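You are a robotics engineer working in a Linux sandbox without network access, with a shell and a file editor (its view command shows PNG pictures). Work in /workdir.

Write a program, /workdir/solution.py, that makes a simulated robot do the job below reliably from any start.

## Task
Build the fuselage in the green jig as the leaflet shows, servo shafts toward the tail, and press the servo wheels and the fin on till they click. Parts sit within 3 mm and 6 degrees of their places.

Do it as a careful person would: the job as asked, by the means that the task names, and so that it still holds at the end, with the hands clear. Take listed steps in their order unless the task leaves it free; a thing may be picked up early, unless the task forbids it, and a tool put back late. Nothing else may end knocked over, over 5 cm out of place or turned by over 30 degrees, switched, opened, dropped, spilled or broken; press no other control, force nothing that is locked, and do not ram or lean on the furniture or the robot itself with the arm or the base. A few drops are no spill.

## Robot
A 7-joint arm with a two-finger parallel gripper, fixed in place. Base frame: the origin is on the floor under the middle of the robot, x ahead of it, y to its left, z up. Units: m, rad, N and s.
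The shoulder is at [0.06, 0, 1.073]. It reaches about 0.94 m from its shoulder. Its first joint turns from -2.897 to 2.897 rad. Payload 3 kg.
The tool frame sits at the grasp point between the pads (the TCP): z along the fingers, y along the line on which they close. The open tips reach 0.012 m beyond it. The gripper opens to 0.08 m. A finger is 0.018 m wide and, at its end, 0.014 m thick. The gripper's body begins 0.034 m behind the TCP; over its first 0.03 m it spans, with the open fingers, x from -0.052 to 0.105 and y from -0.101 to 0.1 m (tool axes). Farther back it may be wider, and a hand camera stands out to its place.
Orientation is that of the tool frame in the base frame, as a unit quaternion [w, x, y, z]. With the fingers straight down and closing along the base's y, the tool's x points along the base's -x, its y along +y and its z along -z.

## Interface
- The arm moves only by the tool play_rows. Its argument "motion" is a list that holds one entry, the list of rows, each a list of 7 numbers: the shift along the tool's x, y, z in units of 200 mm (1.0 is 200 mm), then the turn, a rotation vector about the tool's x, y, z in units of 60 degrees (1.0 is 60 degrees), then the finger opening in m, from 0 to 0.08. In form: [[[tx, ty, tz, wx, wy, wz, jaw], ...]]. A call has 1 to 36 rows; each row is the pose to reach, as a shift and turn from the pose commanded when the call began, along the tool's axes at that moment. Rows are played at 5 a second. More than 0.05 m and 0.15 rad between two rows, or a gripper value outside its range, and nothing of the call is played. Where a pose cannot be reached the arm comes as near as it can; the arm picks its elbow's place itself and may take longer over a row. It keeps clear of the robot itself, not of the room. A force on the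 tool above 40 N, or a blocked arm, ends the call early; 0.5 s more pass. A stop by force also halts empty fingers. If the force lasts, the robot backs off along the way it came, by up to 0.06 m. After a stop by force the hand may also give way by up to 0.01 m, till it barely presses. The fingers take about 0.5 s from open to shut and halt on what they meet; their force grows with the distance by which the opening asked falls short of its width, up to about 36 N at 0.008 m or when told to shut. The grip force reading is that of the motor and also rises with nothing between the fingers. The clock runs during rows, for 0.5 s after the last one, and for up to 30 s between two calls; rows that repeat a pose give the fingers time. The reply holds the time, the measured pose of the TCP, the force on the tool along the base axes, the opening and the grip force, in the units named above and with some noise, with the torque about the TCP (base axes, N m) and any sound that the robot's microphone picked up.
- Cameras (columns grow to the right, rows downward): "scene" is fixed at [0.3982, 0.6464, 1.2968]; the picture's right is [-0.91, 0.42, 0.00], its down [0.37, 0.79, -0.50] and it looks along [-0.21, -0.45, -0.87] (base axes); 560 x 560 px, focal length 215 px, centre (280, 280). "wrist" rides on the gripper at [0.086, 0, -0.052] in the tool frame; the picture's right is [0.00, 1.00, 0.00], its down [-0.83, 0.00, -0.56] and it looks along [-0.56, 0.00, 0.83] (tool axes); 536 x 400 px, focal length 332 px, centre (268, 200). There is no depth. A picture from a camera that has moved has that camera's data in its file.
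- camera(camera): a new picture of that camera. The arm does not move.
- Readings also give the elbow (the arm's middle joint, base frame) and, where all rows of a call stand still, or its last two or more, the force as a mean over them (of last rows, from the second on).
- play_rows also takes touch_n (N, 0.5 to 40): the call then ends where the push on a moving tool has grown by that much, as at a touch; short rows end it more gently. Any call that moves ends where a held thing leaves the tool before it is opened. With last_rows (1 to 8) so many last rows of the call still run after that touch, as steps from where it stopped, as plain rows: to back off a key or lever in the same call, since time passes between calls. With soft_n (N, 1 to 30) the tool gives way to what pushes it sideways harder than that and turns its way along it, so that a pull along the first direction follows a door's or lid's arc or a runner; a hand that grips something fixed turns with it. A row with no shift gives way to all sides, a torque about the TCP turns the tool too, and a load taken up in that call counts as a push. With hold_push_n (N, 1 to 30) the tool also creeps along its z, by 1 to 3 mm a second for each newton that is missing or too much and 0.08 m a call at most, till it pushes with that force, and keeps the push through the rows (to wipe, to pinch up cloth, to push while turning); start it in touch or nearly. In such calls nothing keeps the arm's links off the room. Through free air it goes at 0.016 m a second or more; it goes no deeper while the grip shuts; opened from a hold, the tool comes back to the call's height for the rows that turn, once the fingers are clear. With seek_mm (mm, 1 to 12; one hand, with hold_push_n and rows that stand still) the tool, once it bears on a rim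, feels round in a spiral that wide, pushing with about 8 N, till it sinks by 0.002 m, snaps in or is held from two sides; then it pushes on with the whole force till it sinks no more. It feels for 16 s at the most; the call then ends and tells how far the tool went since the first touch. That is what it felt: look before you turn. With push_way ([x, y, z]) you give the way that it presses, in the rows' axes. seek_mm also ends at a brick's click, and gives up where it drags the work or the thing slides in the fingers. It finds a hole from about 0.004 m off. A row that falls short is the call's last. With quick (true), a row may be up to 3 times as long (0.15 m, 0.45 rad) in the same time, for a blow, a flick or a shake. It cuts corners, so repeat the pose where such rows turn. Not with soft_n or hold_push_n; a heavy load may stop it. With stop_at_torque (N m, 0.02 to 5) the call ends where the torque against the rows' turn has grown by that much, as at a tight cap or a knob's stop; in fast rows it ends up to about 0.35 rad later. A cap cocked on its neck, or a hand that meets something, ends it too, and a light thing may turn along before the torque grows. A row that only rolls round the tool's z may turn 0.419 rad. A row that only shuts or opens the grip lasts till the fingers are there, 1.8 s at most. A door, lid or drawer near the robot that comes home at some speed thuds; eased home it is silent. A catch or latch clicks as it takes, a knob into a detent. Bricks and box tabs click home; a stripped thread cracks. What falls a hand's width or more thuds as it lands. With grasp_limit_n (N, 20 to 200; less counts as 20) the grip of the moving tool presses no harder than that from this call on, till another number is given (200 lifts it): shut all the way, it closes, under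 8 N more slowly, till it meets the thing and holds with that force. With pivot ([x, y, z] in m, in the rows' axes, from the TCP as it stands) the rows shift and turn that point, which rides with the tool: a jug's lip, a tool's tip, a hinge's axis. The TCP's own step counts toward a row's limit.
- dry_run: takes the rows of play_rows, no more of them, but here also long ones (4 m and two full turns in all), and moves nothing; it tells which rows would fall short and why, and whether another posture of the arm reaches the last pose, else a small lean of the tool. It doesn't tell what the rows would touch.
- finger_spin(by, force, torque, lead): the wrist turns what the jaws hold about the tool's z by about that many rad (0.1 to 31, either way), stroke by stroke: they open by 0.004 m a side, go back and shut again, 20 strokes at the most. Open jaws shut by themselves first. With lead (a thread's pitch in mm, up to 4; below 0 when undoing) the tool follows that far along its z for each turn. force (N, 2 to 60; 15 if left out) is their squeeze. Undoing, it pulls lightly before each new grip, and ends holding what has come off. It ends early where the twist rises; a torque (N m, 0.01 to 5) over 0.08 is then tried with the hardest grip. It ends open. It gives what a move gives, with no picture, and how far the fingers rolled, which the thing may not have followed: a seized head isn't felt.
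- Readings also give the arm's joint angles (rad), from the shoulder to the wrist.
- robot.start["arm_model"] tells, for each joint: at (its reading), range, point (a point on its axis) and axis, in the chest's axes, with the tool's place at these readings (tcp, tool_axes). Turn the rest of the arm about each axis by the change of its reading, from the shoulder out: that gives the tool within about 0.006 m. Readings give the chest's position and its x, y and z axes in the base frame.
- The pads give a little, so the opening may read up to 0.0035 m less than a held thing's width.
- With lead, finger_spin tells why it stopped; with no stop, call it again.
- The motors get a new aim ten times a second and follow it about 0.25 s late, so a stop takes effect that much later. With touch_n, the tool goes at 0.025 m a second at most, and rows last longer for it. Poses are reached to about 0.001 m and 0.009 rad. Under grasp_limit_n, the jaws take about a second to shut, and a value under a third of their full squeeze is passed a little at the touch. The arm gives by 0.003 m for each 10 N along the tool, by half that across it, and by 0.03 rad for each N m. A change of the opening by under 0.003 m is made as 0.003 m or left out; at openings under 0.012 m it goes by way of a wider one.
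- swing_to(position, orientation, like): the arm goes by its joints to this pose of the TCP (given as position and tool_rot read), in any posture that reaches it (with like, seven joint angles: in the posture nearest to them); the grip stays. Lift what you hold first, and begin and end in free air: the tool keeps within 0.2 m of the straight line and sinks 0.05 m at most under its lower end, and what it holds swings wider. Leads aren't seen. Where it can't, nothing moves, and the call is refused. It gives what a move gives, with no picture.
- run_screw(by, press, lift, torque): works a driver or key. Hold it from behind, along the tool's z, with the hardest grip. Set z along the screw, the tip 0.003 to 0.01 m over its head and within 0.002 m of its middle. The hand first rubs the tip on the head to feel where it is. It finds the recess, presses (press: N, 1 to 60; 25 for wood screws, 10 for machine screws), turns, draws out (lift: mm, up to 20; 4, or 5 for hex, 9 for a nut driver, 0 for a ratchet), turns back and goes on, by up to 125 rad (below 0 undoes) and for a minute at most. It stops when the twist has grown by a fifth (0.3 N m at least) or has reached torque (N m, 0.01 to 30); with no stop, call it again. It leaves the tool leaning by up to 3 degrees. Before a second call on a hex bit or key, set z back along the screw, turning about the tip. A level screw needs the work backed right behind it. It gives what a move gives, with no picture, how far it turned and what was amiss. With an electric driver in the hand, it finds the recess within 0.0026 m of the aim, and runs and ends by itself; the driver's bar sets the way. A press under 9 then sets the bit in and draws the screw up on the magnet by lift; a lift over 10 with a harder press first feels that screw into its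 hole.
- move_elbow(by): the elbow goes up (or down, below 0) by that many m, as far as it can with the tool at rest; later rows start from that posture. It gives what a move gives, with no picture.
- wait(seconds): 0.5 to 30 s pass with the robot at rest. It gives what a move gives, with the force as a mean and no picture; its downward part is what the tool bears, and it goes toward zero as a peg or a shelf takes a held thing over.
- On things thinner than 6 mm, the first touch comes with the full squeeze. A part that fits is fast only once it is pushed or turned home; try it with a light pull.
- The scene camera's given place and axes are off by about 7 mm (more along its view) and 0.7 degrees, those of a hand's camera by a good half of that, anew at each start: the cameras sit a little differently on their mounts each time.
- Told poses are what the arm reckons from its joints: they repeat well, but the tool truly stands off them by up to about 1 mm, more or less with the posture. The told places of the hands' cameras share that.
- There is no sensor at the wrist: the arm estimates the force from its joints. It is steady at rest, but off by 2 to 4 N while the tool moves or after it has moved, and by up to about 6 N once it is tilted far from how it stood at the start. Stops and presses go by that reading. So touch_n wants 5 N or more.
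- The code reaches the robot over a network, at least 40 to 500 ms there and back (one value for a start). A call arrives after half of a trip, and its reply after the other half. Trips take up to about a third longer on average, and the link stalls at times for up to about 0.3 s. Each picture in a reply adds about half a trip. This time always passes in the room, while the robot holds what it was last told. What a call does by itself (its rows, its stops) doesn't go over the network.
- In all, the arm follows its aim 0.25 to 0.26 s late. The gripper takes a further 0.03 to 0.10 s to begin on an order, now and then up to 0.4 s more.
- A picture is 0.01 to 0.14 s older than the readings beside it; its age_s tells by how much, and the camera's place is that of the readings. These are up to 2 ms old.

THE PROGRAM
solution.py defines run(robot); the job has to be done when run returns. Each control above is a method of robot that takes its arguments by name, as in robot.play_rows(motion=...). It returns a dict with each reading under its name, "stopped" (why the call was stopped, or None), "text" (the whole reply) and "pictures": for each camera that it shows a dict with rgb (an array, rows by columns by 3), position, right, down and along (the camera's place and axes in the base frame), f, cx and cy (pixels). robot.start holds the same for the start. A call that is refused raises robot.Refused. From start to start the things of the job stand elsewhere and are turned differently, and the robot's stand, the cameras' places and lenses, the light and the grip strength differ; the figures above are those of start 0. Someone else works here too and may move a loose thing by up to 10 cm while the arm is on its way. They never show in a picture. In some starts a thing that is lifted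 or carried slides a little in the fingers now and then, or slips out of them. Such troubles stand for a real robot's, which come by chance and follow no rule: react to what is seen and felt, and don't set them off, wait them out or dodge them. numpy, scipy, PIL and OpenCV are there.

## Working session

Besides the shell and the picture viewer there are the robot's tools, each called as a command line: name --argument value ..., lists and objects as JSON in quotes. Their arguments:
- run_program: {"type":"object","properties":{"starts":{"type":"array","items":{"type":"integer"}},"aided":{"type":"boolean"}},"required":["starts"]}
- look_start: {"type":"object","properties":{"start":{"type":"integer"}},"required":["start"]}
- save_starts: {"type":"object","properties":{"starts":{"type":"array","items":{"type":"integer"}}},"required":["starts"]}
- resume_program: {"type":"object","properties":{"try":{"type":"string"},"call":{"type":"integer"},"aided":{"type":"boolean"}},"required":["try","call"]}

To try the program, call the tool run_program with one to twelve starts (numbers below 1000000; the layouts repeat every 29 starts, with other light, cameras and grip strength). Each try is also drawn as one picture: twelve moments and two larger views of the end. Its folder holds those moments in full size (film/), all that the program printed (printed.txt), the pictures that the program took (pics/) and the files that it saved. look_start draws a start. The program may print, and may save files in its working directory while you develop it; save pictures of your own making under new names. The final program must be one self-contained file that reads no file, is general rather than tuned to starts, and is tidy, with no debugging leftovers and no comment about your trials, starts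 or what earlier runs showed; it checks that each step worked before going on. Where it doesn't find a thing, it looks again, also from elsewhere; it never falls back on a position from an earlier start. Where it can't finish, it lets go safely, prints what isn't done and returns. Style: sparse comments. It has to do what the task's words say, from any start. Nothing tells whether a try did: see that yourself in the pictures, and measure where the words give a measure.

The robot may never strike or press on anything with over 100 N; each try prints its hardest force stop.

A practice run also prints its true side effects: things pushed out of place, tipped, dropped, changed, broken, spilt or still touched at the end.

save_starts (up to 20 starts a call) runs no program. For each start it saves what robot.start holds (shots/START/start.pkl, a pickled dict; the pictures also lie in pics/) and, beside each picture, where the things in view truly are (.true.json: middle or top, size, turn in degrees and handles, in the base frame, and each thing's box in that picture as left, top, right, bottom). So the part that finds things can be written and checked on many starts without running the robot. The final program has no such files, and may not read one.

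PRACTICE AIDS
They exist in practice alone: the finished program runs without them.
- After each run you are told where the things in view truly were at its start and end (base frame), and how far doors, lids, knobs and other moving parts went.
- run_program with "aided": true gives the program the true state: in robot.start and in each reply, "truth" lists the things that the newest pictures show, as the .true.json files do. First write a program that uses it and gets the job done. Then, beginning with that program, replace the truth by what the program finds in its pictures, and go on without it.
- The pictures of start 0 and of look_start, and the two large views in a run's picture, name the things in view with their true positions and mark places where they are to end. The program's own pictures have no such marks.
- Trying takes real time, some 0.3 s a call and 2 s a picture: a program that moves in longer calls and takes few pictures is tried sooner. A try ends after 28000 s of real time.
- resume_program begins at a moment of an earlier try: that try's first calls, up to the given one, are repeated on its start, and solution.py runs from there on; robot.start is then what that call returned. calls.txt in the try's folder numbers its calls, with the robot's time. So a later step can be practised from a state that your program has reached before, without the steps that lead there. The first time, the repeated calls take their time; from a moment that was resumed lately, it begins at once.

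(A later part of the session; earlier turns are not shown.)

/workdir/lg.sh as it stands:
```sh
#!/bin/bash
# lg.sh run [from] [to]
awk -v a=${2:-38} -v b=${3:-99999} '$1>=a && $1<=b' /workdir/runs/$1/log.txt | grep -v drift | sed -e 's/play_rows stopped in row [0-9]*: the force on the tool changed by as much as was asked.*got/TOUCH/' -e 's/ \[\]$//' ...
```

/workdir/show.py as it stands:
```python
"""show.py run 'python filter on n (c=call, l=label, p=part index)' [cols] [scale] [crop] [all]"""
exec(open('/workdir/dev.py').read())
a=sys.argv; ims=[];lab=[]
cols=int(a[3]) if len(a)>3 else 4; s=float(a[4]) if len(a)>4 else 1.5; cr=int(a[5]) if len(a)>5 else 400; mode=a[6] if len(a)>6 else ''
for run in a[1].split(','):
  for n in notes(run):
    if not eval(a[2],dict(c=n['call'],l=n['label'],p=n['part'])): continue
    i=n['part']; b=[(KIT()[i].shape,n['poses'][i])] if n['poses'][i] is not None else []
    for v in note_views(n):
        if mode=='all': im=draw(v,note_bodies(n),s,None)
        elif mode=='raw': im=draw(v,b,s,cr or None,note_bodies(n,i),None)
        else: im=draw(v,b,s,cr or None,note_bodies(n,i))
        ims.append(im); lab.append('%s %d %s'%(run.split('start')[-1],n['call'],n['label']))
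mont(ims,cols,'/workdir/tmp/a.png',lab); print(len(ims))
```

run_program --starts '[196,198,200,201,182,184,186,188,190,192,194,202]'

```text
start 196: the program ran to its end; ended at 1927 s after 1149 calls; force stops 0; side effects: none; picture: runs/036_start196/film.png
truly, at the start (base frame, m): forked former middle [0.292, 0.641, 0.781], turned 45.0 degrees; firewall middle [0.371, 0.562, 0.772], turned 45.0 degrees; low former middle [0.45, 0.483, 0.768], turned 45.0 degrees; window former middle [0.53, 0.404, 0.781], turned 45.0 degrees; nose hatch middle [0.813, 0.313, 0.754], turned 78.0 degrees; wing dowel middle [0.433, 0.181, 0.759], turned 45.0 degrees; wing dowel middle [0.461, 0.21, 0.759], turned 45.0 degrees; fuselage side middle [0.171, 0.334, 0.779], turned -45.0 degrees; fuselage side middle [0.203, 0.366, 0.779], turned -45.0 degrees; tail boom middle [0.385, 0.408, 0.773], turned -63.0 degrees; tailplane middle [0.396, 0.121, 0.754], turned 47.0 degrees; micro servo middle [0.545, 0.015, 0.76], turned -145.0 degrees; micro servo middle [0.495, 0.116, 0.756], turned -107.0 degrees; small battery middle [0.527, -0.047, 0.756], turned -33.0 degrees; receiver middle [0.594, 0.187, 0.76], turned -41.0 degrees; servo plate middle [0.709, 0.12, 0.75], turned 61.0 degrees
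truly, at the end (base frame, m): forked former middle [0.356, 0.43, 0.782], turned -45.0 degrees; firewall middle [0.228, 0.557, 0.773], turned -45.0 degrees; low former middle [0.419, 0.366, 0.769], turned 135.0 degrees; window former middle [0.292, 0.493, 0.782], turned -45.0 degrees; nose hatch middle [0.257, 0.53, 0.809], turned -45.0 degrees; wing dowel middle [0.344, 0.443, 0.812], turned 135.0 degrees; wing dowel middle [0.303, 0.481, 0.812], turned 135.0 degrees; fuselage side middle [0.302, 0.439, 0.789], turned -45.0 degrees; fuselage side middle [0.346, 0.484, 0.789], turned -45.0 degrees; tail boom middle [0.461, 0.324, 0.79], turned -45.0 degrees; tailplane middle [0.556, 0.228, 0.793], turned -45.0 degrees; micro servo middle [0.375, 0.387, 0.802], turned -45.0 degrees; micro servo middle [0.399, 0.411, 0.802], turned -45.0 degrees; small battery middle [0.261, 0.524, 0.775], turned 135.0 degrees; receiver middle [0.323, 0.461, 0.78], turned 135.0 degrees; servo plate middle [0.387, 0.398, 0.801], turned -45.0 degrees
truly, parts that move: vice jaw slides from 0 (shut) to 80 (open) mm: 0 at the start, 0 to 0 on the way, 0 at the end; vice handle turns from 0 (shut) to 7200 (open) degrees: 0 at the start, 0 to 0 on the way, 0 at the end
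RESULT []

start 198: the program ran to its end; ended at 2037 s after 1196 calls; force stops 0; side effects: none; picture: runs/036_start198/film.png
truly, at the start (base frame, m): forked former middle [0.327, 0.677, 0.781], turned 45.0 degrees; firewall middle [0.407, 0.598, 0.772], turned 45.0 degrees; low former middle [0.486, 0.518, 0.768], turned 45.0 degrees; window former middle [0.565, 0.439, 0.781], turned 45.0 degrees; nose hatch middle [0.736, 0.4, 0.754], turned -146.0 degrees; wing dowel middle [0.468, 0.217, 0.759], turned 45.0 degrees; wing dowel middle [0.497, 0.245, 0.759], turned 45.0 degrees; fuselage side middle [0.206, 0.369, 0.779], turned -45.0 degrees; fuselage side middle [0.248, 0.357, 0.777], turned -46.0 degrees; tail boom middle [0.212, 0.612, 0.766], turned 105.0 degrees; tailplane middle [0.438, 0.156, 0.754], turned 48.0 degrees; micro servo middle [0.74, 0.136, 0.76], turned 110.0 degrees; micro servo middle [0.644, 0.158, 0.76], turned 158.0 degrees; small battery middle [0.556, 0.156, 0.758], turned 92.0 degrees; receiver middle [0.557, 0.006, 0.753], turned -74.0 degrees; servo plate middle [0.838, 0.339, 0.741], turned -85.0 degrees
truly, at the end (base frame, m): forked former middle [0.391, 0.465, 0.782], turned 135.0 degrees; firewall middle [0.264, 0.592, 0.773], turned 135.0 degrees; low former middle [0.455, 0.401, 0.769], turned 135.0 degrees; window former middle [0.327, 0.528, 0.782], turned -45.0 degrees; nose hatch middle [0.292, 0.564, 0.809], turned -45.0 degrees; wing dowel middle [0.38, 0.477, 0.812], turned 135.0 degrees; wing dowel middle [0.34, 0.517, 0.812], turned -45.0 degrees; fuselage side middle [0.337, 0.475, 0.789], turned -45.0 degrees; fuselage side middle [0.382, 0.519, 0.789], turned -45.0 degrees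; tail boom middle [0.496, 0.359, 0.79], turned -45.0 degrees; tailplane middle [0.591, 0.263, 0.793], turned -46.0 degrees; micro servo middle [0.435, 0.445, 0.802], turned -45.0 degrees; micro servo middle [0.411, 0.421, 0.802], turned -45.0 degrees; receiver middle [0.359, 0.496, 0.78], turned -44.0 degrees; servo plate middle [0.423, 0.433, 0.801], turned 135.0 degrees; servo wheel middle [0.439, 0.441, 0.819], turned -46.0 degrees
RESULT []

start 200: the program ran to its end; ended at 1843 s after 1169 calls; force stops 0; side effects: none; picture: runs/036_start200/film.png
truly, at the start (base frame, m): forked former middle [0.327, 0.677, 0.781], turned 45.0 degrees; firewall middle [0.406, 0.598, 0.772], turned 45.0 degrees; low former middle [0.486, 0.519, 0.768], turned 45.0 degrees; window former middle [0.565, 0.439, 0.781], turned 45.0 degrees; nose hatch middle [0.68, 0.378, 0.754], turned 39.0 degrees; wing dowel middle [0.468, 0.217, 0.759], turned 45.0 degrees; wing dowel middle [0.497, 0.245, 0.759], turned 45.0 degrees; fuselage side middle [0.206, 0.369, 0.779], turned -45.0 degrees; fuselage side middle [0.238, 0.401, 0.779], turned -45.0 degrees; tail boom middle [0.204, 0.513, 0.771], turned -43.0 degrees; tailplane middle [0.43, 0.149, 0.754], turned 50.0 degrees; micro servo middle [0.763, 0.128, 0.756], turned 15.0 degrees; micro servo middle [0.681, 0.145, 0.76], turned -11.0 degrees; small battery middle [0.558, 0.163, 0.756], turned -153.0 degrees; receiver middle [0.731, 0.293, 0.765], turned 145.0 degrees; servo plate middle [0.822, 0.418, 0.741], turned -73.0 degrees
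truly, at the end (base frame, m): forked former middle [0.391, 0.465, 0.782], turned -45.0 degrees; firewall middle [0.263, 0.592, 0.773], turned -45.0 degrees; low former middle [0.454, 0.401, 0.769], turned 135.0 degrees; window former middle [0.327, 0.528, 0.782], turned 135.0 degrees; nose hatch middle [0.292, 0.564, 0.809], turned -45.0 degrees; wing dowel middle [0.379, 0.477, 0.812], turned 135.0 degrees; wing dowel middle [0.338, 0.516, 0.812], turned 135.0 degrees; fuselage side middle [0.337, 0.475, 0.789], turned -45.0 degrees; fuselage side middle [0.381, 0.519, 0.789], turned -45.0 degrees; tail boom middle [0.496, 0.359, 0.79], turned -45.0 degrees; tailplane middle [0.592, 0.263, 0.793], turned -46.0 degrees; micro servo middle [0.434, 0.445, 0.802], turned -45.0 degrees; micro servo middle [0.41, 0.421, 0.802], turned -45.0 degrees; small battery middle [0.295, 0.56, 0.775], turned 135.0 degrees; receiver middle [0.358, 0.497, 0.78], turned 135.0 degrees; servo plate middle [0.422, 0.433, 0.801], turned 135.0 degrees
truly, parts that move: vice jaw slides from 0 (shut) to 80 (open) mm: 0 at the start, 0 to 0 on the way, 0 at the end
RESULT []

start 201: the program ran to its end; ended at 2324 s after 1206 calls; force stops 0; side effects: none; picture: runs/036_start201/film.png
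truly, at the start (base frame, m): forked former middle [0.256, 0.677, 0.781], turned 45.0 degrees; firewall middle [0.336, 0.598, 0.772], turned 45.0 degrees; low former middle [0.415, 0.518, 0.768], turned 45.0 degrees; window former middle [0.494, 0.439, 0.781], turned 45.0 degrees; nose hatch middle [0.598, 0.329, 0.754], turned -130.0 degrees; wing dowel middle [0.398, 0.217, 0.759], turned 45.0 degrees; wing dowel middle [0.426, 0.245, 0.759], turned 45.0 degrees; fuselage side middle [0.136, 0.369, 0.779], turned -45.0 degrees; fuselage side middle [0.167, 0.401, 0.779], turned -45.0 degrees; tail boom middle [0.205, 0.441, 0.772], turned -45.0 degrees; tailplane middle [0.363, 0.158, 0.754], turned 51.0 degrees; micro servo middle [0.213, 0.239, 0.756], turned 140.0 degrees; micro servo middle [0.554, -0.01, 0.756], turned -85.0 degrees; small battery middle [0.709, 0.158, 0.759], turned -101.0 degrees; receiver middle [0.606, 0.157, 0.765], turned 9.0 degrees; servo plate middle [0.793, 0.404, 0.741], turned -178.0 degrees
truly, at the end (base frame, m): forked former middle [0.32, 0.465, 0.782], turned -45.0 degrees; firewall middle [0.192, 0.592, 0.773], turned -45.0 degrees; low former middle [0.384, 0.401, 0.769], turned -45.0 degrees; window former middle [0.256, 0.528, 0.782], turned -45.0 degrees; nose hatch middle [0.221, 0.564, 0.809], turned -45.0 degrees; wing dowel middle [0.308, 0.477, 0.812], turned 135.0 degrees; wing dowel middle [0.268, 0.516, 0.812], turned 135.0 degrees; fuselage side middle [0.266, 0.474, 0.789], turned -45.0 degrees; fuselage side middle [0.31, 0.518, 0.789], turned -45.0 degrees; tail boom middle [0.426, 0.359, 0.79], turned -45.0 degrees; tailplane middle [0.521, 0.264, 0.793], turned -45.0 degrees; micro servo middle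 [0.339, 0.421, 0.802], turned -45.0 degrees; micro servo middle [0.363, 0.444, 0.802], turned -45.0 degrees; small battery middle [0.226, 0.56, 0.775], turned 135.0 degrees; receiver middle [0.289, 0.497, 0.78], turned 135.0 degrees; servo plate middle [0.351, 0.432, 0.8], turned -45.0 degrees
truly, parts that move: vice jaw slides from 0 (shut) to 80 (open) mm: 0 at the start, 0 to 0 on the way, 0 at the end; vice handle turns from 0 (shut) to 7200 (open) degrees: 0 at the start, 0 to 0 on the way, 0 at the end
Setback: the servo slipped out of the fingers
Setback: the servo slipped out of the fingers
RESULT []

start 182: the program ran to its end; ended at 1915 s after 1156 calls; force stops 0; side effects: none; picture: runs/036_start182/film.png
truly, at the start (base frame, m): forked former middle [0.292, 0.783, 0.781], turned 45.0 degrees; firewall middle [0.371, 0.704, 0.772], turned 45.0 degrees; low former middle [0.45, 0.625, 0.768], turned 45.0 degrees; window former middle [0.529, 0.545, 0.781], turned 45.0 degrees; nose hatch middle [0.638, 0.463, 0.754], turned -59.0 degrees; wing dowel middle [0.433, 0.323, 0.759], turned 45.0 degrees; wing dowel middle [0.461, 0.351, 0.759], turned 45.0 degrees; fuselage side middle [0.171, 0.475, 0.779], turned -45.0 degrees; fuselage side middle [0.203, 0.507, 0.779], turned -45.0 degrees; tail boom middle [0.24, 0.547, 0.772], turned -45.0 degrees; tailplane middle [0.393, 0.261, 0.754], turned 43.0 degrees; micro servo middle [0.639, 0.34, 0.76], turned 167.0 degrees; micro servo middle [0.595, 0.096, 0.746], turned 63.0 degrees; small battery middle [0.779, 0.505, 0.756], turned 31.0 degrees; receiver middle [0.631, 0.225, 0.765], turned 42.0 degrees; servo plate middle [0.585, 0.284, 0.745], turned 88.0 degrees
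truly, at the end (base frame, m): forked former middle [0.356, 0.571, 0.782], turned -45.0 degrees; firewall middle [0.228, 0.698, 0.773], turned -45.0 degrees; low former middle [0.419, 0.507, 0.769], turned 135.0 degrees; window former middle [0.292, 0.634, 0.782], turned 135.0 degrees; nose hatch middle [0.256, 0.67, 0.809], turned -45.0 degrees; wing dowel middle [0.344, 0.583, 0.812], turned -45.0 degrees; wing dowel middle [0.304, 0.622, 0.812], turned -45.0 degrees; fuselage side middle [0.302, 0.58, 0.789], turned -45.0 degrees; fuselage side middle [0.346, 0.624, 0.789], turned -45.0 degrees; tail boom middle [0.462, 0.464, 0.79], turned -45.0 degrees; tailplane middle [0.557, 0.369, 0.793], turned -45.0 degrees; micro servo middle [0.399, 0.55, 0.802], turned -45.0 degrees; micro servo middle [0.375, 0.526, 0.802], turned -45.0 degrees; small battery middle [0.261, 0.666, 0.775], turned -45.0 degrees; receiver middle [0.324, 0.602, 0.78], turned -45.0 degrees; servo plate middle [0.387, 0.538, 0.8], turned 135.0 degrees
truly, parts that move: vice jaw slides from 0 (shut) to 80 (open) mm: 0 at the start, 0 to 0 on the way, 0 at the end; vice handle turns from 0 (shut) to 7200 (open) degrees: 0 at the start, 0 to 0 on the way, 0 at the end
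Setback: the battery cannot be gripped
RESULT []

start 184: the program ran to its end; ended at 1831 s after 1122 calls; force stops 0; side effects: none; picture: runs/036_start184/film.png
truly, at the start (base frame, m): forked former middle [0.71, 0.297, 0.781], turned 0.0 degrees; firewall middle [0.71, 0.185, 0.772], turned 0.0 degrees; low former middle [0.71, 0.073, 0.768], turned 0.0 degrees; window former middle [0.71, -0.039, 0.781], turned 0.0 degrees; nose hatch middle [0.764, -0.141, 0.754], turned -174.0 degrees; wing dowel middle [0.485, -0.128, 0.759], turned 0.0 degrees; wing dowel middle [0.524, -0.128, 0.759], turned 0.0 degrees; fuselage side middle [0.374, 0.165, 0.773], turned -90.0 degrees; fuselage side middle [0.452, 0.165, 0.779], turned -90.0 degrees; tail boom middle [0.574, 0.262, 0.771], turned -114.0 degrees; tailplane middle [0.41, -0.109, 0.754], turned 3.0 degrees; micro servo middle [0.4, -0.326, 0.746], turned -71.0 degrees; micro servo middle [0.392, -0.24, 0.756], turned 18.0 degrees; small battery middle [0.565, -0.328, 0.76], turned -91.0 degrees; receiver middle [0.821, -0.281, 0.761], turned 76.0 degrees; servo plate middle [0.648, -0.341, 0.755], turned -119.0 degrees
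truly, at the end (base frame, m): forked former middle [0.605, 0.102, 0.782], turned -90.0 degrees; firewall middle [0.605, 0.282, 0.773], turned -90.0 degrees; low former middle [0.605, 0.012, 0.769], turned 90.0 degrees; window former middle [0.605, 0.192, 0.782], turned -90.0 degrees; nose hatch middle [0.605, 0.242, 0.809], turned -90.0 degrees; wing dowel middle [0.606, 0.119, 0.812], turned 90.0 degrees; wing dowel middle [0.604, 0.175, 0.812], turned 90.0 degrees; fuselage side middle [0.636, 0.147, 0.789], turned -90.0 degrees; fuselage side middle [0.574, 0.147, 0.789], turned -90.0 degrees; tail boom middle [0.605, -0.048, 0.79], turned -90.0 degrees; tailplane middle [0.604, -0.183, 0.793], turned -91.0 degrees; micro servo middle [0.588, 0.057, 0.802], turned -90.0 degrees; micro servo middle [0.622, 0.057, 0.802], turned -90.0 degrees; receiver middle [0.606, 0.147, 0.78], turned -90.0 degrees; servo plate middle [0.604, 0.057, 0.8], turned 90.0 degrees; servo wheel middle [0.622, 0.052, 0.819], turned -90.0 degrees
RESULT []

start 186: the program ran to its end; ended at 2984 s after 1945 calls; force stops 0; side effects: tail boom on the floor; picture: runs/036_start186/film.png
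truly, at the start (base frame, m): forked former middle [0.327, 0.606, 0.781], turned 45.0 degrees; firewall middle [0.407, 0.527, 0.772], turned 45.0 degrees; low former middle [0.486, 0.448, 0.768], turned 45.0 degrees; window former middle [0.565, 0.368, 0.781], turned 45.0 degrees; nose hatch middle [0.739, 0.363, 0.754], turned -19.0 degrees; wing dowel middle [0.468, 0.146, 0.759], turned 45.0 degrees; wing dowel middle [0.497, 0.174, 0.759], turned 45.0 degrees; fuselage side middle [0.192, 0.283, 0.776], turned -49.0 degrees; fuselage side middle [0.238, 0.33, 0.779], turned -45.0 degrees; tail boom middle [0.276, 0.371, 0.772], turned -45.0 degrees; tailplane middle [0.394, 0.1, 0.754], turned 42.0 degrees; micro servo middle [0.485, 0.0, 0.756], turned 19.0 degrees; micro servo middle [0.756, 0.081, 0.76], turned -132.0 degrees; small battery middle [0.652, 0.055, 0.76], turned -48.0 degrees; receiver middle [0.653, 0.333, 0.761], turned 150.0 degrees; servo plate middle [0.71, 0.128, 0.755], turned 50.0 degrees
truly, at the end (base frame, m): forked former middle [0.213, 0.37, 0.754], turned 121.0 degrees; firewall middle [0.197, 0.55, 0.769], turned 98.0 degrees; low former middle [0.169, 0.283, 0.741], turned -96.0 degrees; window former middle [0.215, 0.451, 0.783], turned -91.0 degrees; nose hatch middle [0.739, 0.363, 0.754], turned -19.0 degrees; wing dowel middle [0.377, 0.473, 0.76], turned 91.0 degrees; wing dowel middle [0.259, 0.338, 0.743], turned 141.0 degrees; fuselage side middle [0.259, 0.421, 0.778], turned -82.0 degrees; fuselage side middle [0.186, 0.401, 0.797], turned -100.0 degrees; tail boom middle [0.146, -0.418, 0.01], turned -60.0 degrees; tailplane middle [0.394, 0.1, 0.754], turned 42.0 degrees; micro servo middle [0.223, 0.321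, 0.757], turned -66.0 degrees; micro servo middle [0.194, 0.308, 0.756], turned -63.0 degrees; small battery middle [0.294, 0.487, 0.775], turned -45.0 degrees; receiver middle [0.341, 0.403, 0.771], turned 139.0 degrees; servo plate middle [0.21, 0.315, 0.748], turned -65.0 degrees
truly, parts that move: vice jaw slides from 0 (shut) to 80 (open) mm: 0 at the start, 0 to 0 on the way, 0 at the end; vice handle turns from 0 (shut) to 7200 (open) degrees: 0 at the start, 0 to 0 on the way, 0 at the end
Setback: the forked former slipped out of the fingers
Setback: the fingers met something by the forked former
Setback: the servo plate slipped out of the fingers
Setback: the servo slipped out of the fingers
Setback: the dowel was not found
Setback: something is in the way
Setback: something is in the way
Setback: the dowel was not found
Setback: the dowel was not found
Setback: the hand met something by the dowel
Setback: the dowel has moved
RESULT ['dowel', 'hatch', 'tailplane', 'fin']

start 188: the program ran to its end; ended at 1880 s after 1129 calls; force stops 1, the hardest at 40 N; side effects: none; picture: runs/036_start188/film.png
truly, at the start (base frame, m): forked former middle [0.327, 0.677, 0.781], turned 45.0 degrees; firewall middle [0.406, 0.598, 0.772], turned 45.0 degrees; low former middle [0.486, 0.519, 0.768], turned 45.0 degrees; window former middle [0.565, 0.439, 0.781], turned 45.0 degrees; nose hatch middle [0.689, 0.336, 0.754], turned -61.0 degrees; wing dowel middle [0.468, 0.217, 0.759], turned 45.0 degrees; wing dowel middle [0.497, 0.245, 0.759], turned 45.0 degrees; fuselage side middle [0.22, 0.319, 0.773], turned -41.0 degrees; fuselage side middle [0.261, 0.416, 0.777], turned -40.0 degrees; tail boom middle [0.349, 0.467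, 0.773], turned 133.0 degrees; tailplane middle [0.422, 0.15, 0.754], turned 49.0 degrees; micro servo middle [0.677, 0.239, 0.76], turned 77.0 degrees; micro servo middle [0.502, 0.046, 0.756], turned 58.0 degrees; small battery middle [0.66, 0.13, 0.76], turned 144.0 degrees; receiver middle [0.548, 0.149, 0.761], turned -124.0 degrees; servo plate middle [0.856, 0.263, 0.744], turned 102.0 degrees
truly, at the end (base frame, m): forked former middle [0.391, 0.465, 0.782], turned -45.0 degrees; firewall middle [0.263, 0.592, 0.773], turned -45.0 degrees; low former middle [0.454, 0.401, 0.769], turned 135.0 degrees; window former middle [0.327, 0.529, 0.782], turned -45.0 degrees; nose hatch middle [0.291, 0.564, 0.809], turned -45.0 degrees; wing dowel middle [0.378, 0.477, 0.812], turned 135.0 degrees; wing dowel middle [0.338, 0.516, 0.812], turned 135.0 degrees; fuselage side middle [0.337, 0.475, 0.789], turned -45.0 degrees; fuselage side middle [0.38, 0.519, 0.789], turned -45.0 degrees; tail boom middle [0.497, 0.359, 0.79], turned -45.0 degrees; tailplane middle [0.592, 0.263, 0.793], turned -45.0 degrees; micro servo middle [0.41, 0.422, 0.802], turned -45.0 degrees; micro servo middle [0.433, 0.445, 0.802], turned -45.0 degrees; small battery middle [0.295, 0.56, 0.775], turned 135.0 degrees; receiver middle [0.36, 0.497, 0.78], turned -45.0 degrees; servo plate middle [0.422, 0.433, 0.8], turned -45.0 degrees
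truly, parts that move: vice jaw slides from 0 (shut) to 80 (open) mm: 0 at the start, 0 to 0 on the way, 0 at the end; vice handle turns from 0 (shut) to 7200 (open) degrees: 0 at the start, 0 to 0 on the way, 0 at the end
RESULT []

start 190: the program ran to its end; ended at 2155 s after 1269 calls; force stops 0; side effects: none; picture: runs/036_start190/film.png
truly, at the start (base frame, m): forked former middle [0.292, 0.783, 0.781], turned 45.0 degrees; firewall middle [0.371, 0.704, 0.772], turned 45.0 degrees; low former middle [0.45, 0.625, 0.768], turned 45.0 degrees; window former middle [0.529, 0.545, 0.781], turned 45.0 degrees; nose hatch middle [0.624, 0.462, 0.754], turned 123.0 degrees; wing dowel middle [0.433, 0.323, 0.759], turned 45.0 degrees; wing dowel middle [0.461, 0.351, 0.759], turned 45.0 degrees; fuselage side middle [0.157, 0.462, 0.776], turned -43.0 degrees; fuselage side middle [0.203, 0.507, 0.779], turned -45.0 degrees; tail boom middle [0.203, 0.676, 0.769], turned 100.0 degrees; tailplane middle [0.383, 0.246, 0.754], turned 45.0 degrees; micro servo middle [0.631, 0.367, 0.746], turned 45.0 degrees; micro servo middle [0.469, 0.135, 0.756], turned -36.0 degrees; small battery middle [0.344, 0.395, 0.756], turned 45.0 degrees; receiver middle [0.798, 0.316, 0.764], turned -78.0 degrees; servo plate middle [0.694, 0.265, 0.752], turned 168.0 degrees
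truly, at the end (base frame, m): forked former middle [0.356, 0.571, 0.782], turned -45.0 degrees; firewall middle [0.228, 0.698, 0.773], turned -45.0 degrees; low former middle [0.419, 0.507, 0.769], turned 135.0 degrees; window former middle [0.292, 0.635, 0.782], turned 135.0 degrees; nose hatch middle [0.256, 0.669, 0.809], turned -45.0 degrees; wing dowel middle [0.344, 0.584, 0.812], turned 135.0 degrees; wing dowel middle [0.303, 0.622, 0.812], turned -45.0 degrees; fuselage side middle [0.346, 0.625, 0.789], turned -45.0 degrees; fuselage side middle [0.302, 0.581, 0.789], turned -45.0 degrees; tail boom middle [0.462, 0.465, 0.79], turned -45.0 degrees; tailplane middle [0.557, 0.368, 0.793], turned -45.0 degrees; micro servo middle [0.399, 0.551, 0.802], turned -45.0 degrees; micro servo middle [0.375, 0.527, 0.802], turned -45.0 degrees; small battery middle [0.26, 0.666, 0.775], turned -45.0 degrees; receiver middle [0.324, 0.603, 0.78], turned 134.0 degrees; servo plate middle [0.387, 0.539, 0.801], turned 135.0 degrees
Setback: the forked former slipped out of the fingers
RESULT []

start 192: the program ran to its end; ended at 2263 s after 1187 calls; force stops 0; side effects: none; picture: runs/036_start192/film.png
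truly, at the start (base frame, m): forked former middle [0.61, 0.347, 0.781], turned 0.0 degrees; firewall middle [0.61, 0.235, 0.772], turned 0.0 degrees; low former middle [0.61, 0.123, 0.768], turned 0.0 degrees; window former middle [0.61, 0.011, 0.781], turned 0.0 degrees; nose hatch middle [0.616, -0.131, 0.754], turned -125.0 degrees; wing dowel middle [0.385, -0.078, 0.759], turned 0.0 degrees; wing dowel middle [0.425, -0.078, 0.759], turned 0.0 degrees; fuselage side middle [0.307, 0.215, 0.779], turned -90.0 degrees; fuselage side middle [0.352, 0.215, 0.779], turned -90.0 degrees; tail boom middle [0.407, 0.217, 0.772], turned -90.0 degrees; tailplane middle [0.314, -0.091, 0.754], turned 0.0 degrees; micro servo middle [0.41, -0.354, 0.746], turned 38.0 degrees; micro servo middle [0.535, -0.346, 0.756], turned 156.0 degrees; small battery middle [0.693, 0.084, 0.756], turned 105.0 degrees; receiver middle [0.409, -0.166, 0.761], turned 47.0 degrees; servo plate middle [0.741, -0.24, 0.741], turned 110.0 degrees
truly, at the end (base frame, m): forked former middle [0.505, 0.152, 0.782], turned -90.0 degrees; firewall middle [0.505, 0.332, 0.773], turned -90.0 degrees; low former middle [0.505, 0.062, 0.769], turned 90.0 degrees; window former middle [0.505, 0.242, 0.782], turned -90.0 degrees; nose hatch middle [0.506, 0.292, 0.809], turned -90.0 degrees; wing dowel middle [0.506, 0.169, 0.812], turned 90.0 degrees; wing dowel middle [0.504, 0.225, 0.812], turned -90.0 degrees; fuselage side middle [0.474, 0.197, 0.789], turned -90.0 degrees; fuselage side middle [0.536, 0.197, 0.789], turned -90.0 degrees; tail boom middle [0.505, 0.003, 0.79], turned -90.0 degrees; tailplane middle [0.505, -0.133, 0.793], turned -90.0 degrees; micro servo middle [0.522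, 0.107, 0.802], turned -90.0 degrees; micro servo middle [0.487, 0.107, 0.802], turned -90.0 degrees; small battery middle [0.505, 0.287, 0.775], turned -90.0 degrees; receiver middle [0.505, 0.197, 0.78], turned 90.0 degrees; servo plate middle [0.504, 0.107, 0.8], turned -90.0 degrees
Setback: the servo wheel has moved
RESULT []

start 194: the program ran to its end; ended at 2257 s after 1219 calls; force stops 0; side effects: none; picture: runs/036_start194/film.png
truly, at the start (base frame, m): forked former middle [0.186, 0.747, 0.781], turned 45.0 degrees; firewall middle [0.265, 0.668, 0.772], turned 45.0 degrees; low former middle [0.344, 0.589, 0.768], turned 45.0 degrees; window former middle [0.424, 0.51, 0.781], turned 45.0 degrees; nose hatch middle [0.596, 0.444, 0.754], turned -155.0 degrees; wing dowel middle [0.327, 0.287, 0.759], turned 45.0 degrees; wing dowel middle [0.355, 0.316, 0.759], turned 45.0 degrees; fuselage side middle [0.075, 0.441, 0.779], turned -40.0 degrees; fuselage side middle [0.097, 0.472, 0.779], turned -45.0 degrees; tail boom middle [0.257, 0.563, 0.773], turned -52.0 degrees; tailplane middle [0.281, 0.242, 0.754], turned 45.0 degrees; micro servo middle [0.562, 0.337, 0.76], turned 133.0 degrees; micro servo middle [0.568, 0.267, 0.76], turned 68.0 degrees; small battery middle [0.502, 0.233, 0.76], turned -39.0 degrees; receiver middle [0.387, 0.085, 0.761], turned 17.0 degrees; servo plate middle [0.317, 0.165, 0.752], turned 15.0 degrees
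truly, at the end (base frame, m): forked former middle [0.25, 0.536, 0.782], turned -45.0 degrees; firewall middle [0.122, 0.663, 0.773], turned -45.0 degrees; low former middle [0.313, 0.472, 0.769], turned 135.0 degrees; window former middle [0.186, 0.599, 0.782], turned 135.0 degrees; nose hatch middle [0.151, 0.634, 0.809], turned -45.0 degrees; wing dowel middle [0.237, 0.547, 0.812], turned -45.0 degrees; wing dowel middle [0.197, 0.586, 0.812], turned -45.0 degrees; fuselage side middle [0.196, 0.545, 0.789], turned -45.0 degrees; fuselage side middle [0.24, 0.589, 0.789], turned -45.0 degrees; tail boom middle [0.355, 0.429, 0.79], turned -45.0 degrees; tailplane middle [0.45, 0.334, 0.793], turned -45.0 degrees; micro servo middle [0.293, 0.515, 0.802], turned -45.0 degrees; micro servo middle [0.269, 0.491, 0.802], turned -45.0 degrees; small battery middle [0.154, 0.63, 0.775], turned -45.0 degrees; receiver middle [0.218, 0.568, 0.78], turned 135.0 degrees; servo plate middle [0.281, 0.503, 0.8], turned 135.0 degrees
Setback: the side slipped out of the fingers
Setback: the servo slipped out of the fingers
Setback: the tailplane slipped out of the fingers
Setback: the grip on the tailplane failed
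RESULT []

start 202: the program ran to its end; ended at 2786 s after 1720 calls; force stops 0; side effects: pod side is still touched; picture: runs/036_start202/film.png
truly, at the start (base frame, m): forked former middle [0.221, 0.712, 0.781], turned 45.0 degrees; firewall middle [0.3, 0.633, 0.772], turned 45.0 degrees; low former middle [0.379, 0.554, 0.768], turned 45.0 degrees; window former middle [0.459, 0.475, 0.781], turned 45.0 degrees; nose hatch middle [0.756, 0.371, 0.754], turned -17.0 degrees; wing dowel middle [0.362, 0.252, 0.759], turned 45.0 degrees; wing dowel middle [0.391, 0.281, 0.759], turned 45.0 degrees; fuselage side middle [0.06, 0.409, 0.775], turned -40.0 degrees; fuselage side middle [0.132, 0.436, 0.779], turned -45.0 degrees; tail boom middle [0.17, 0.477, 0.772], turned -45.0 degrees; tailplane middle [0.317, 0.207, 0.754], turned 45.0 degrees; micro servo middle [0.383, 0.112, 0.756], turned 33.0 degrees; micro servo middle [0.667, 0.229, 0.76], turned -33.0 degrees; small battery middle [0.562, 0.37, 0.756], turned -94.0 degrees; receiver middle [0.761, 0.253, 0.748], turned 57.0 degrees; servo plate middle [0.586, 0.25, 0.753], turned -36.0 degrees
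truly, at the end (base frame, m): forked former middle [0.227, 0.489, 0.759], turned -135.0 degrees; firewall middle [0.14, 0.634, 0.79], turned -63.0 degrees; low former middle [0.275, 0.4, 0.769], turned 122.0 degrees; window former middle [0.177, 0.552, 0.799], turned -63.0 degrees; nose hatch middle [0.756, 0.371, 0.754], turned -17.0 degrees; wing dowel middle [0.297, 0.542, 0.761], turned 135.0 degrees; wing dowel middle [0.157, 0.432, 0.743], turned 141.0 degrees; fuselage side middle [0.222, 0.522, 0.817], turned -60.0 degrees; fuselage side middle [0.17, 0.498, 0.788], turned -63.0 degrees; tail boom middle [0.302, 0.345, 0.782], turned -56.0 degrees; tailplane middle [0.317, 0.207, 0.754], turned 45.0 degrees; micro servo middle [0.226, 0.426, 0.785], turned -70.0 degrees; micro servo middle [0.256, 0.433, 0.798], turned -70.0 degrees; small battery middle [0.189, 0.597, 0.775], turned -45.0 degrees; receiver middle [0.258, 0.537, 0.782], turned -45.0 degrees; servo plate middle [0.242, 0.43, 0.79], turned -72.0 degrees
Setback: the dowel was not found
Setback: the dowel was not found
Setback: the dowel was not found
Setback: something is in the way
Setback: something is in the way
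Setback: the hand met something by the dowel
Setback: the dowel cannot be gripped
RESULT ['dowel', 'hatch', 'tailplane', 'fin']
```

```bash
cd /workdir; for s in 186 202; do echo "== $s"; W=200 ./lg.sh 036_start$s 0 9999 | awk '/===== 14/{p=1} p' | head -75; done
```

```text
== 186
816 ===== 14 dowel clock 1381.80 cpu 112.97 real 1327.15
823 find dowel (409.1 -80.3 18.6|89.0 -.4 -2.9) .68 .76 .98 2
835 squared 252 0 65.50 [-1.8, -.6, .3]
849 squared 39 0 65.50 [-3.2, .9, .7]
851 plan dowel (107.0 0 72.0|0 0 0) (0 46.0 3.0|-90.0 0 180.0) 6 20.00 20.00 False None 2.07 2.18
857 pre-grasp .66 .90 [-.1 .6 .1|1.6 0 1.1]
859 down False False 22.20 [-1.0, -.3, 0] [.8 .2 .3|.2 -.3 .1]
861 gripped 4.90 6 [-1.0, -.3, -.1] [.7 .1 .3|.2 -.3 .1]
867   firm .61 .59 slid .38 .78 13.37
867 in hand True [-.2 0 0|0 -3.0 0]
867 base side .00 [-.7 0 -.2|0 0 0]
867 base side .00 [-.3 0 -.3|0 0 0]
870   firm .65 .61 slid .33 .78 17.35
870 in hand False [0 0 0|0 0 0]
870 base side .00 [-.7 0 -.2|0 0 0]
870 base side .00 [-.3 0 -.3|0 0 0]
871 lined up [0 -.3 -.5|.2 -.1 .2]
872 pushed 84.98 [-.1, .7, -.4] [-84.8 -.4 -5.3|.2 -.1 .2]
874   firm .59 .68 slid .36 .82 26.25
874 in hand False [0 0 0|0 .1 0]
874 base side .00 [-.7 0 -.2|0 0 0]
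874 base side .00 [-.3 0 -.3|0 0 0]
875 pushed 67.87 [-.4, 1.4, .5] [-67.8 .1 -3.5|.1 -.1 .2]
877   firm .58 .72 slid .12 .92 26.90
877 in hand False [0 0 0|0 .1 .1]
877 base side .00 [-.7 0 -.2|0 0 0]
877 base side .00 [-.3 0 -.3|0 0 0]
877 entered False [[0, 0, 0], [0, 0, 0]]
878 pushed 22.90 [-.4, .8, .6] [-22.8 .3 -1.6|.1 0 .3]
880   firm .57 .61 slid .20 .85 23.70
880 in hand False [0 0 0|0 .2 .1]
880 base side .62 [-.9 -.7 0|.3 0 .1]
880 base side .00 [-.3 0 -.3|0 0 0]
881 pushed 10.22 [-.2, -.3, 0] [-10.2 .1 -.8|0 .1 .3]
883   firm .61 .65 slid .22 .86 28.05
883 in hand False [0 0 0|0 .2 0]
883 base side .59 [-.2 .1 .3|.4 -.1 .1]
883 base side .00 [-.3 0 -.3|0 0 0]
883 entered False [[.7, .7, 0], [0, 0, 0]]
884 pushed .65 [-.8, .2, .4] [-.6 .2 0|.2 0 .2]
884 centre [.6, -.5, 0]
899 squared 252 0 65.50 [-.7, .7, -.7]
913 squared 39 0 65.50 [-1.0, 1.5, 0]
923 evened [-.2 .4 -.1|.2 0 .1] [-1.4, .7, .1]
930 evened [.6 .3 0|.1 0 0] [-.8, .1, -.1]
940 check dowel .56 .83 [-.7 1.3 -.4|-.2 0 -.3]
941 ===== 15 dowel clock 1569.50 cpu 117.57 real 1471.80
949 find dowel (410.1 -120.8 19.6|90.1 -1.9 .4) .68 .72 .97 2
961 squared 252 0 65.50 [-1.2, -.5, .9]
975 squared 39 0 65.50 [-.7, 1.5, 1.8]
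977 plan dowel (163.0 0 72.0|0 0 0) (0 46.5 3.0|-90.0 -10.0 180.0) 6 20.00 28.00 False None 1.48 1.88
984 pre-grasp .68 .83 [-.3 0 -.4|.4 0 -.1]
986 down False False 21.43 [-.5, .8, .6] [-.3 .1 -.4|.1 -.2 .2]
988 gripped 4.90 6 [-.6, .8, .7] [-.3 .1 -.3|.1 -.2 .2]
994   firm .51 .53 slid .34 .64 30.03
994 in hand False [0 0 0|0 .8 .1]
994 base side .00 [-.2 0 .3|0 0 0]
994 base side .00 [-.3 0 -.3|0 0 0]
997   firm .52 .52 slid .34 .69 26.19
997 in hand False [0 0 -.1|0 .8 .1]
997 base side .00 [-.2 0 .3|0 0 0]
997 base side .00 [-.3 0 -.3|0 0 0]
998 lined up [-.8 -.1 .3|0 .1 .2]
999 pushed 85.69 [-.5, .5, 2.2] [-84.6 -.3 -13.4|.1 .2 .2]
1001   firm .53 .55 slid .40 .70 8.53
1001 in hand False [.1 0 .1|0 -1.3 .1]
1001 base side .00 [-.2 0 .3|0 0 0]
1001 base side .00 [-.3 0 -.3|0 0 0]
1002 pushed 68.34 [.1, 2.4, 1.0] [-67.0 -.2 -13.5|-.2 -.1 -.1]
1004   firm .58 .61 slid .27 .74 27.72
1004 in hand True [-.4 0 -.1|0 5.5 -.3]
1004 base side .23 [-.3 -.2 .3|-1.9 0 .1]
1004 base side .00 [-.3 0 -.3|0 0 0]
1004 entered False [[-.1, 1.6, 0], [0, 0, 0]]
1005 pushed 23.01 [.3, 2.0, .5] [-22.9 -.2 -1.9|0 -.1 .1]
== 202
707 ===== 14 dowel clock 1246.70 cpu 104.44 real 1204.00
714 find dowel (409.9 -80.6 19.5|-90.1 5.1 .1) .69 .78 1.01 2
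725 squared 252 0 65.90 [.1, .4, 1.7]
739 squared 39 0 65.90 [.4, -.3, 1.6]
741 plan dowel (107.0 0 72.0|0 0 0) (0 -46.0 3.0|90.0 0 180.0) 6 20.00 20.00 False None 1.63 1.92
747 pre-grasp .72 .83 [.1 .3 -.2|.5 -.1 0]
749 down False False 22.30 [-.7, .7, 2.8] [.4 .2 .1|.1 -.2 -.2]
751 gripped 4.70 6 [-.9, .7, 2.7] [.4 0 .1|.1 -.2 -.2]
757   firm .65 .68 slid .32 .86 28.47
757 in hand False [-.1 -.3 -.1|0 .3 0]
757 base side .00 [.2 0 -.1|0 0 0]
757 base side .00 [.4 0 0|0 0 0]
760   firm .64 .69 slid .31 .87 27.77
760 in hand False [-.1 -.2 -.1|0 .5 0]
760 base side .00 [.2 0 -.1|0 0 0]
760 base side .00 [.4 0 0|0 0 0]
761 lined up [.3 0 -.1|-.1 -.3 .2]
762 pushed 84.61 [-.6, .1, 1.0] [-84.6 .2 .2|-.1 -.1 .1]
764   firm .66 .70 slid .34 .86 24.14
764 in hand False [-.1 -.2 -.1|0 .5 0]
764 base side .00 [.2 0 -.1|0 0 0]
764 base side .00 [.4 0 0|0 0 0]
765 pushed 67.70 [-.8, -.4, 1.9] [-67.7 .7 .1|-.1 -.3 -.2]
767   firm .66 .70 slid .34 .86 22.82
767 in hand False [-.1 -.2 -.1|0 .4 0]
767 base side .00 [.2 0 -.1|0 0 0]
767 base side .59 [-.4 .4 .1|.1 -.1 0]
767 entered False [[0, 0, 0], [-.9, .3, 0]]
768 pushed 22.70 [0, -.4, 1.7] [-22.7 -.3 -.1|-.1 -.1 .1]
770   firm .62 .48 slid .27 .72 14.08
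770 in hand False [-.1 -.3 -.1|0 0 .1]
770 base side .00 [.2 0 -.1|0 0 0]
770 base side .61 [-.4 .3 .2|-.1 0 0]
771 pushed 9.70 [.3, -1.3, 1.2] [-9.7 -.1 -.4|.1 .1 -.1]
773   firm .62 .53 slid .28 .76 27.04
773 in hand False [-.1 -.3 -.1|0 .2 .1]
773 base side .00 [.2 0 -.1|0 0 0]
773 base side .57 [-.4 .1 .5|.1 .1 .1]
773 entered False [[0, 0, 0], [0, -.4, 0]]
774 pushed -.00 [-.4, -.9, 1.1] [0 -.4 -.5|0 .2 0]
774 centre [.5, 0, 0]
789 squared 252 0 65.50 [0, .7, 1.8]
803 squared 39 0 65.50 [1.3, .8, 2.4]
813 evened [.1 -.3 0|-.4 0 .2] [0, -.2, 2.3]
820 evened [-.3 0 -.1|-.1 .1 0] [.3, -.7, .9]
829 check dowel .52 .81 [-.6 -.8 -.5|0 0 0]
830 ===== 15 dowel clock 1432.50 cpu 109.13 real 1356.59
838 find dowel (409.7 -120.8 19.9|90.1 2.8 .4) .70 .73 .99 2
849 squared 252 0 65.50 [.5, .5, 1.9]
863 squared 39 0 65.50 [-.6, -.1, 2.8]
865 plan dowel (163.0 0 72.0|0 0 0) (0 46.5 3.0|-90.0 -10.0 180.0) 6 20.00 28.00 False None 1.62 2.02
872 pre-grasp .70 .78 [-.3 .1 -.3|.3 0 0]
874 down False False 22.42 [1.0, 0, 1.3] [-.6 .2 .3|.1 0 .1]
876 gripped 4.70 6 [.7, 0, 1.4] [-.6 .3 .4|.1 0 .1]
882   firm .62 .58 slid .31 .72 27.08
882 in hand False [0 -.2 0|0 1.2 0]
882 base side .00 [.2 0 -.1|0 0 0]
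882 base side .00 [-.4 0 .5|0 0 0]
885   firm .58 .59 slid .30 .74 24.01
885 in hand False [0 -.2 0|0 .9 0]
885 base side .00 [.2 0 -.1|0 0 0]
885 base side .00 [-.4 0 .5|0 0 0]
886 lined up [-.7 -.6 0|-.2 -.2 0]
887 pushed 85.32 [.7, .5, 1.4] [-84.3 -.3 -13.2|-.2 -.2 0]
889   firm .61 .63 slid .31 .77 24.90
889 in hand False [-.1 -.2 -.1|0 1.2 -.1]
889 base side .00 [.2 0 -.1|0 0 0]
889 base side .00 [-.4 0 .5|0 0 0]
891 pushed 69.72 [.9, .4, 1.9] [-68.8 -.2 -11.0|-.2 .3 -.1]
893   firm .60 .65 slid .33 .78 31.23
893 in hand True [-.5 -.1 -.2|0 6.2 -.2]
893 base side .41 [.2 -.8 -.1|-2.8 0 -.3]
893 base side .00 [-.4 0 .5|0 0 0]
893 entered False [[-.1, 1.8, 0], [0, 0, 0]]
894 pushed 23.32 [.9, 1.0, 1.8] [-23.3 .3 -1.7|0 .4 0]
```

```bash
cd /workdir && W=200 ./lg.sh 036_start186 1005 1100 | head -50; echo; W=200 ./lg.sh 036_start202 894 990 | head -50; echo; for s in 196 198 200 201 182 184 188 190 192 194; do echo $s; W=150 ./lg.sh 036_start$s 0 9999 | grep -E "plan dowel"; done
```

```text
1005 pushed 23.01 [.3, 2.0, .5] [-22.9 -.2 -1.9|0 -.1 .1]
1007   firm .21 .72 slid .09 .74 26.43
1007   pivot .09 .73 (39.40 29.87)
1007 in hand False [0 .3 0|0 .6 .2]
1007 base side .19 [-.3 -.4 .4|-2.3 0 0]
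1007 base side .00 [-.3 0 -.3|0 0 0]
1008 pushed 10.47 [-1.2, .7, 1.0] [-10.5 .3 -.2|.1 .2 0]
1010   firm .11 .81 slid .06 .85 24.46
1010   pivot .06 .82 (47.05 31.20)
1010 in hand False [0 .3 0|0 1.7 .1]
1010 base side .14 [-.4 -7.0 1.2|-5.7 0 .1]
1010 base side .00 [-.3 0 -.3|0 0 0]
1010 entered False [[0, -3.3, 0], [0, 0, 0]]
1013   firm .17 .69 slid .08 .75 30.00
1013   pivot .10 .76 (37.84 31.92)
1013 in hand False [0 .4 .1|0 1.5 .2]
1013 base side .22 [0 -8.9 1.3|-4.1 -.1 .5]
1013 base side .00 [-.3 0 -.3|0 0 0]
1014 pushed 23.28 [-.9, -.5, .2] [-23.3 -.1 -.7|.1 -.1 -.1]
1016   firm .15 .73 slid .05 .82 29.16
1016   pivot .08 .77 (47.92 27.11)
1016 in hand False [.1 -.2 .1|0 .5 .4]
1016 base side .17 [-.2 -10.2 1.8|-5.4 0 .6]
1016 base side .00 [-.3 0 -.3|0 0 0]
1017 pushed 9.91 [-1.3, .4, .1] [-9.9 -.3 0|.1 .3 .1]
1019   firm .11 .80 slid .05 .85 22.05
1019   pivot .05 .86 (33.03 29.25)
1019 in hand False [0 .5 0|0 .2 -.2]
1019 base side .22 [.1 -12.1 2.0|-7.7 -.5 .8]
1019 base side .00 [-.3 0 -.3|0 0 0]
1019 entered False [[-.1, .4, 0], [0, 0, 0]]
1020 pushed 1.98 [-1.6, .6, .2] [-2.0 .1 .4|.2 -.1 .1]
1020 centre [.5, .1, 0]
1031 !! play_rows TOUCH 
1033 !! play_rows TOUCH 
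1035 !! play_rows TOUCH 
1044 !! play_rows TOUCH 
1054 squared 39 2.50 65.50 [.9, -.6, 1.4]
1064 evened [.1 .2 -.1|-.1 -.1 -.2] [-2.1, .2, -.3]
1071 evened [.2 -.3 .4|-.1 -.1 -.2] [-.2, 0, -.6]
1080 check dowel .11 -.80 [.6 13.5 -.5|-.1 0 .2]
1081 ===== 15 dowel clock 1780.80 cpu 124.22 real 1696.52
1088 find dowel (83.2 -146.9 9.4|-127.6 6.7 10.1) .25 .82 .57 2
1096 find dowel (118.2 -158.3 8.7|-152.6 65.3 165.2) .27 .83 .60 2

894 pushed 23.32 [.9, 1.0, 1.8] [-23.3 .3 -1.7|0 .4 0]
896   firm .36 .79 slid .29 .88 25.77
896 in hand False [-.2 0 -.3|0 1.7 .2]
896 base side .12 [-.1 -.8 0|-3.0 -.2 -.1]
896 base side .00 [-.4 0 .5|0 0 0]
897 pushed 9.84 [.2, .4, 2.8] [-9.9 -.1 .6|0 .3 0]
899   firm .32 .83 slid .33 .89 22.39
899   pivot .28 .89 (28.38 22.54)
899 in hand False [0 -.1 0|0 1.9 .3]
899 base side .16 [-.2 -8.3 .8|-6.2 -.3 .2]
899 base side .00 [-.4 0 .5|0 0 0]
899 entered False [[-.3, -4.2, 0], [0, 0, 0]]
902   firm .31 .76 slid .18 .88 31.85
902   pivot .15 .85 (33.95 29.63)
902 in hand True [-.2 0 -.1|0 2.6 .3]
902 base side .17 [-.4 -9.4 .8|-4.5 -.4 .4]
902 base side .00 [-.4 0 .5|0 0 0]
903 pushed 23.62 [1.0, -.7, 1.5] [-23.6 -.2 -.8|-.1 -.1 .2]
905   firm .34 .77 slid .23 .86 29.96
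905   pivot .21 .86 (39.16 34.94)
905 in hand True [-.4 .1 0|0 5.3 -.2]
905 base side .18 [-.4 -10.2 1.0|-5.0 -.1 .4]
905 base side .00 [-.4 0 .5|0 0 0]
906 pushed 9.71 [.1, .8, 1.7] [-9.7 0 .7|.2 .1 .1]
908   firm .36 .75 slid .29 .88 31.20
908 in hand True [0 -.1 .1|0 3.1 .1]
908 base side .16 [-.6 -12.4 1.3|-7.6 -.2 .1]
908 base side .04 [-.4 -.5 .5|.2 0 -.1]
908 entered False [[-.3, .1, 0], [0, -.7, 0]]
909 pushed 2.45 [.3, -.2, 2.4] [-2.4 .6 .2|.1 0 -.1]
909 centre [1.1, .3, 0]
910 centre [-.5, .2, 0]
920 !! play_rows TOUCH 
921 !! play_rows TOUCH 
922 !! play_rows TOUCH 
923 !! play_rows TOUCH 
924 !! play_rows TOUCH 
925 !! play_rows TOUCH 
933 !! play_rows TOUCH 
934 !! play_rows TOUCH 
935 !! play_rows TOUCH 
936 !! play_rows TOUCH 
937 !! play_rows TOUCH 
938 !! play_rows TOUCH 
946 !! play_rows TOUCH 
953 evened [-.1 -.2 -.5|-.2 .1 -.1] [.9, .1, 1.3]
962 check dowel .17 -.31 [-.1 13.1 -.6|-.2 0 .8]
963 ===== 15 dowel clock 1640.50 cpu 115.54 real 1554.81
970 find dowel (87.9 -58.4 77.7|86.0 -28.4 19.7) .17 .77 .48 2
983 find dowel (110.5 -104.4 8.4|9.0 1.9 -6.2) .06 .71 .34 5

196
737 plan dowel (107.0 0 72.0|0 0 0) (0 -46.0 3.0|90.0 0 180.0) 6 20.00 20.00 False None 2.05 2.29
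880 plan dowel (163.0 0 72.0|0 0 0) (0 46.5 3.0|-90.0 -10.0 180.0) 6 20.00 28.00 False None 1.47 1.87
198
804 plan dowel (107.0 0 72.0|0 0 0) (0 46.0 3.0|-90.0 0 180.0) 6 20.00 28.00 False None 1.89 2.20
929 plan dowel (163.0 0 72.0|0 0 0) (0 46.0 3.0|-90.0 0 180.0) 6 20.00 28.00 False None 1.47 1.79
200
696 plan dowel (107.0 0 72.0|0 0 0) (0 -46.0 3.0|90.0 0 180.0) 6 20.00 20.00 False None 1.88 2.18
822 plan dowel (163.0 0 72.0|0 0 0) (0 46.0 3.0|-90.0 0 180.0) 6 20.00 28.00 False None 1.48 1.79
201
827 plan dowel (107.0 0 72.0|0 0 0) (0 -46.0 3.0|90.0 0 180.0) 6 20.00 20.00 False None 2.14 2.50
951 plan dowel (163.0 0 72.0|0 0 0) (0 46.5 3.0|-90.0 -10.0 180.0) 6 20.00 28.00 False None 1.55 1.95
182
774 plan dowel (107.0 0 72.0|0 0 0) (0 46.0 1.0|-90.0 0 180.0) 6 20.00 28.00 False None 1.37 1.69
898 plan dowel (163.0 0 72.0|0 0 0) (0 46.0 3.0|-90.0 0 180.0) 6 20.00 28.00 False None 1.41 1.73
184
740 plan dowel (107.0 0 72.0|0 0 0) (0 -46.0 3.0|90.0 0 180.0) 6 20.00 20.00 False None 1.95 2.25
865 plan dowel (163.0 0 72.0|0 0 0) (0 46.0 3.0|-90.0 0 180.0) 6 20.00 28.00 False None 1.54 1.86
188
744 plan dowel (107.0 0 72.0|0 0 0) (0 -46.0 3.0|90.0 0 180.0) 6 20.00 20.00 False None 1.42 1.71
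869 plan dowel (163.0 0 72.0|0 0 0) (0 46.0 3.0|-90.0 0 180.0) 6 20.00 28.00 False None 1.47 1.79
190
860 plan dowel (107.0 0 72.0|0 0 0) (0 46.0 1.0|-90.0 0 180.0) 6 20.00 28.00 False None 1.37 1.69
984 plan dowel (163.0 0 72.0|0 0 0) (0 46.0 3.0|-90.0 0 180.0) 6 20.00 28.00 False None 1.39 1.71
192
790 plan dowel (107.0 0 72.0|0 0 0) (0 46.0 3.0|-90.0 0 180.0) 6 20.00 28.00 False None 2.44 2.76
912 plan dowel (163.0 0 72.0|0 0 0) (0 46.5 3.0|-90.0 -10.0 180.0) 6 20.00 28.00 False None 2.08 2.48
194
740 plan dowel (107.0 0 72.0|0 0 0) (0 46.0 3.0|-90.0 0 180.0) 6 20.00 20.00 False None 1.61 1.73
863 plan dowel (163.0 0 72.0|0 0 0) (0 46.5 3.0|-90.0 -10.0 180.0) 6 20.00 28.00 False None 1.67 2.07
```

```bash
cd /workdir && python3 show.py 036_start186 "993<c<1012" 3 1.6 0 all
```

```text
6
```

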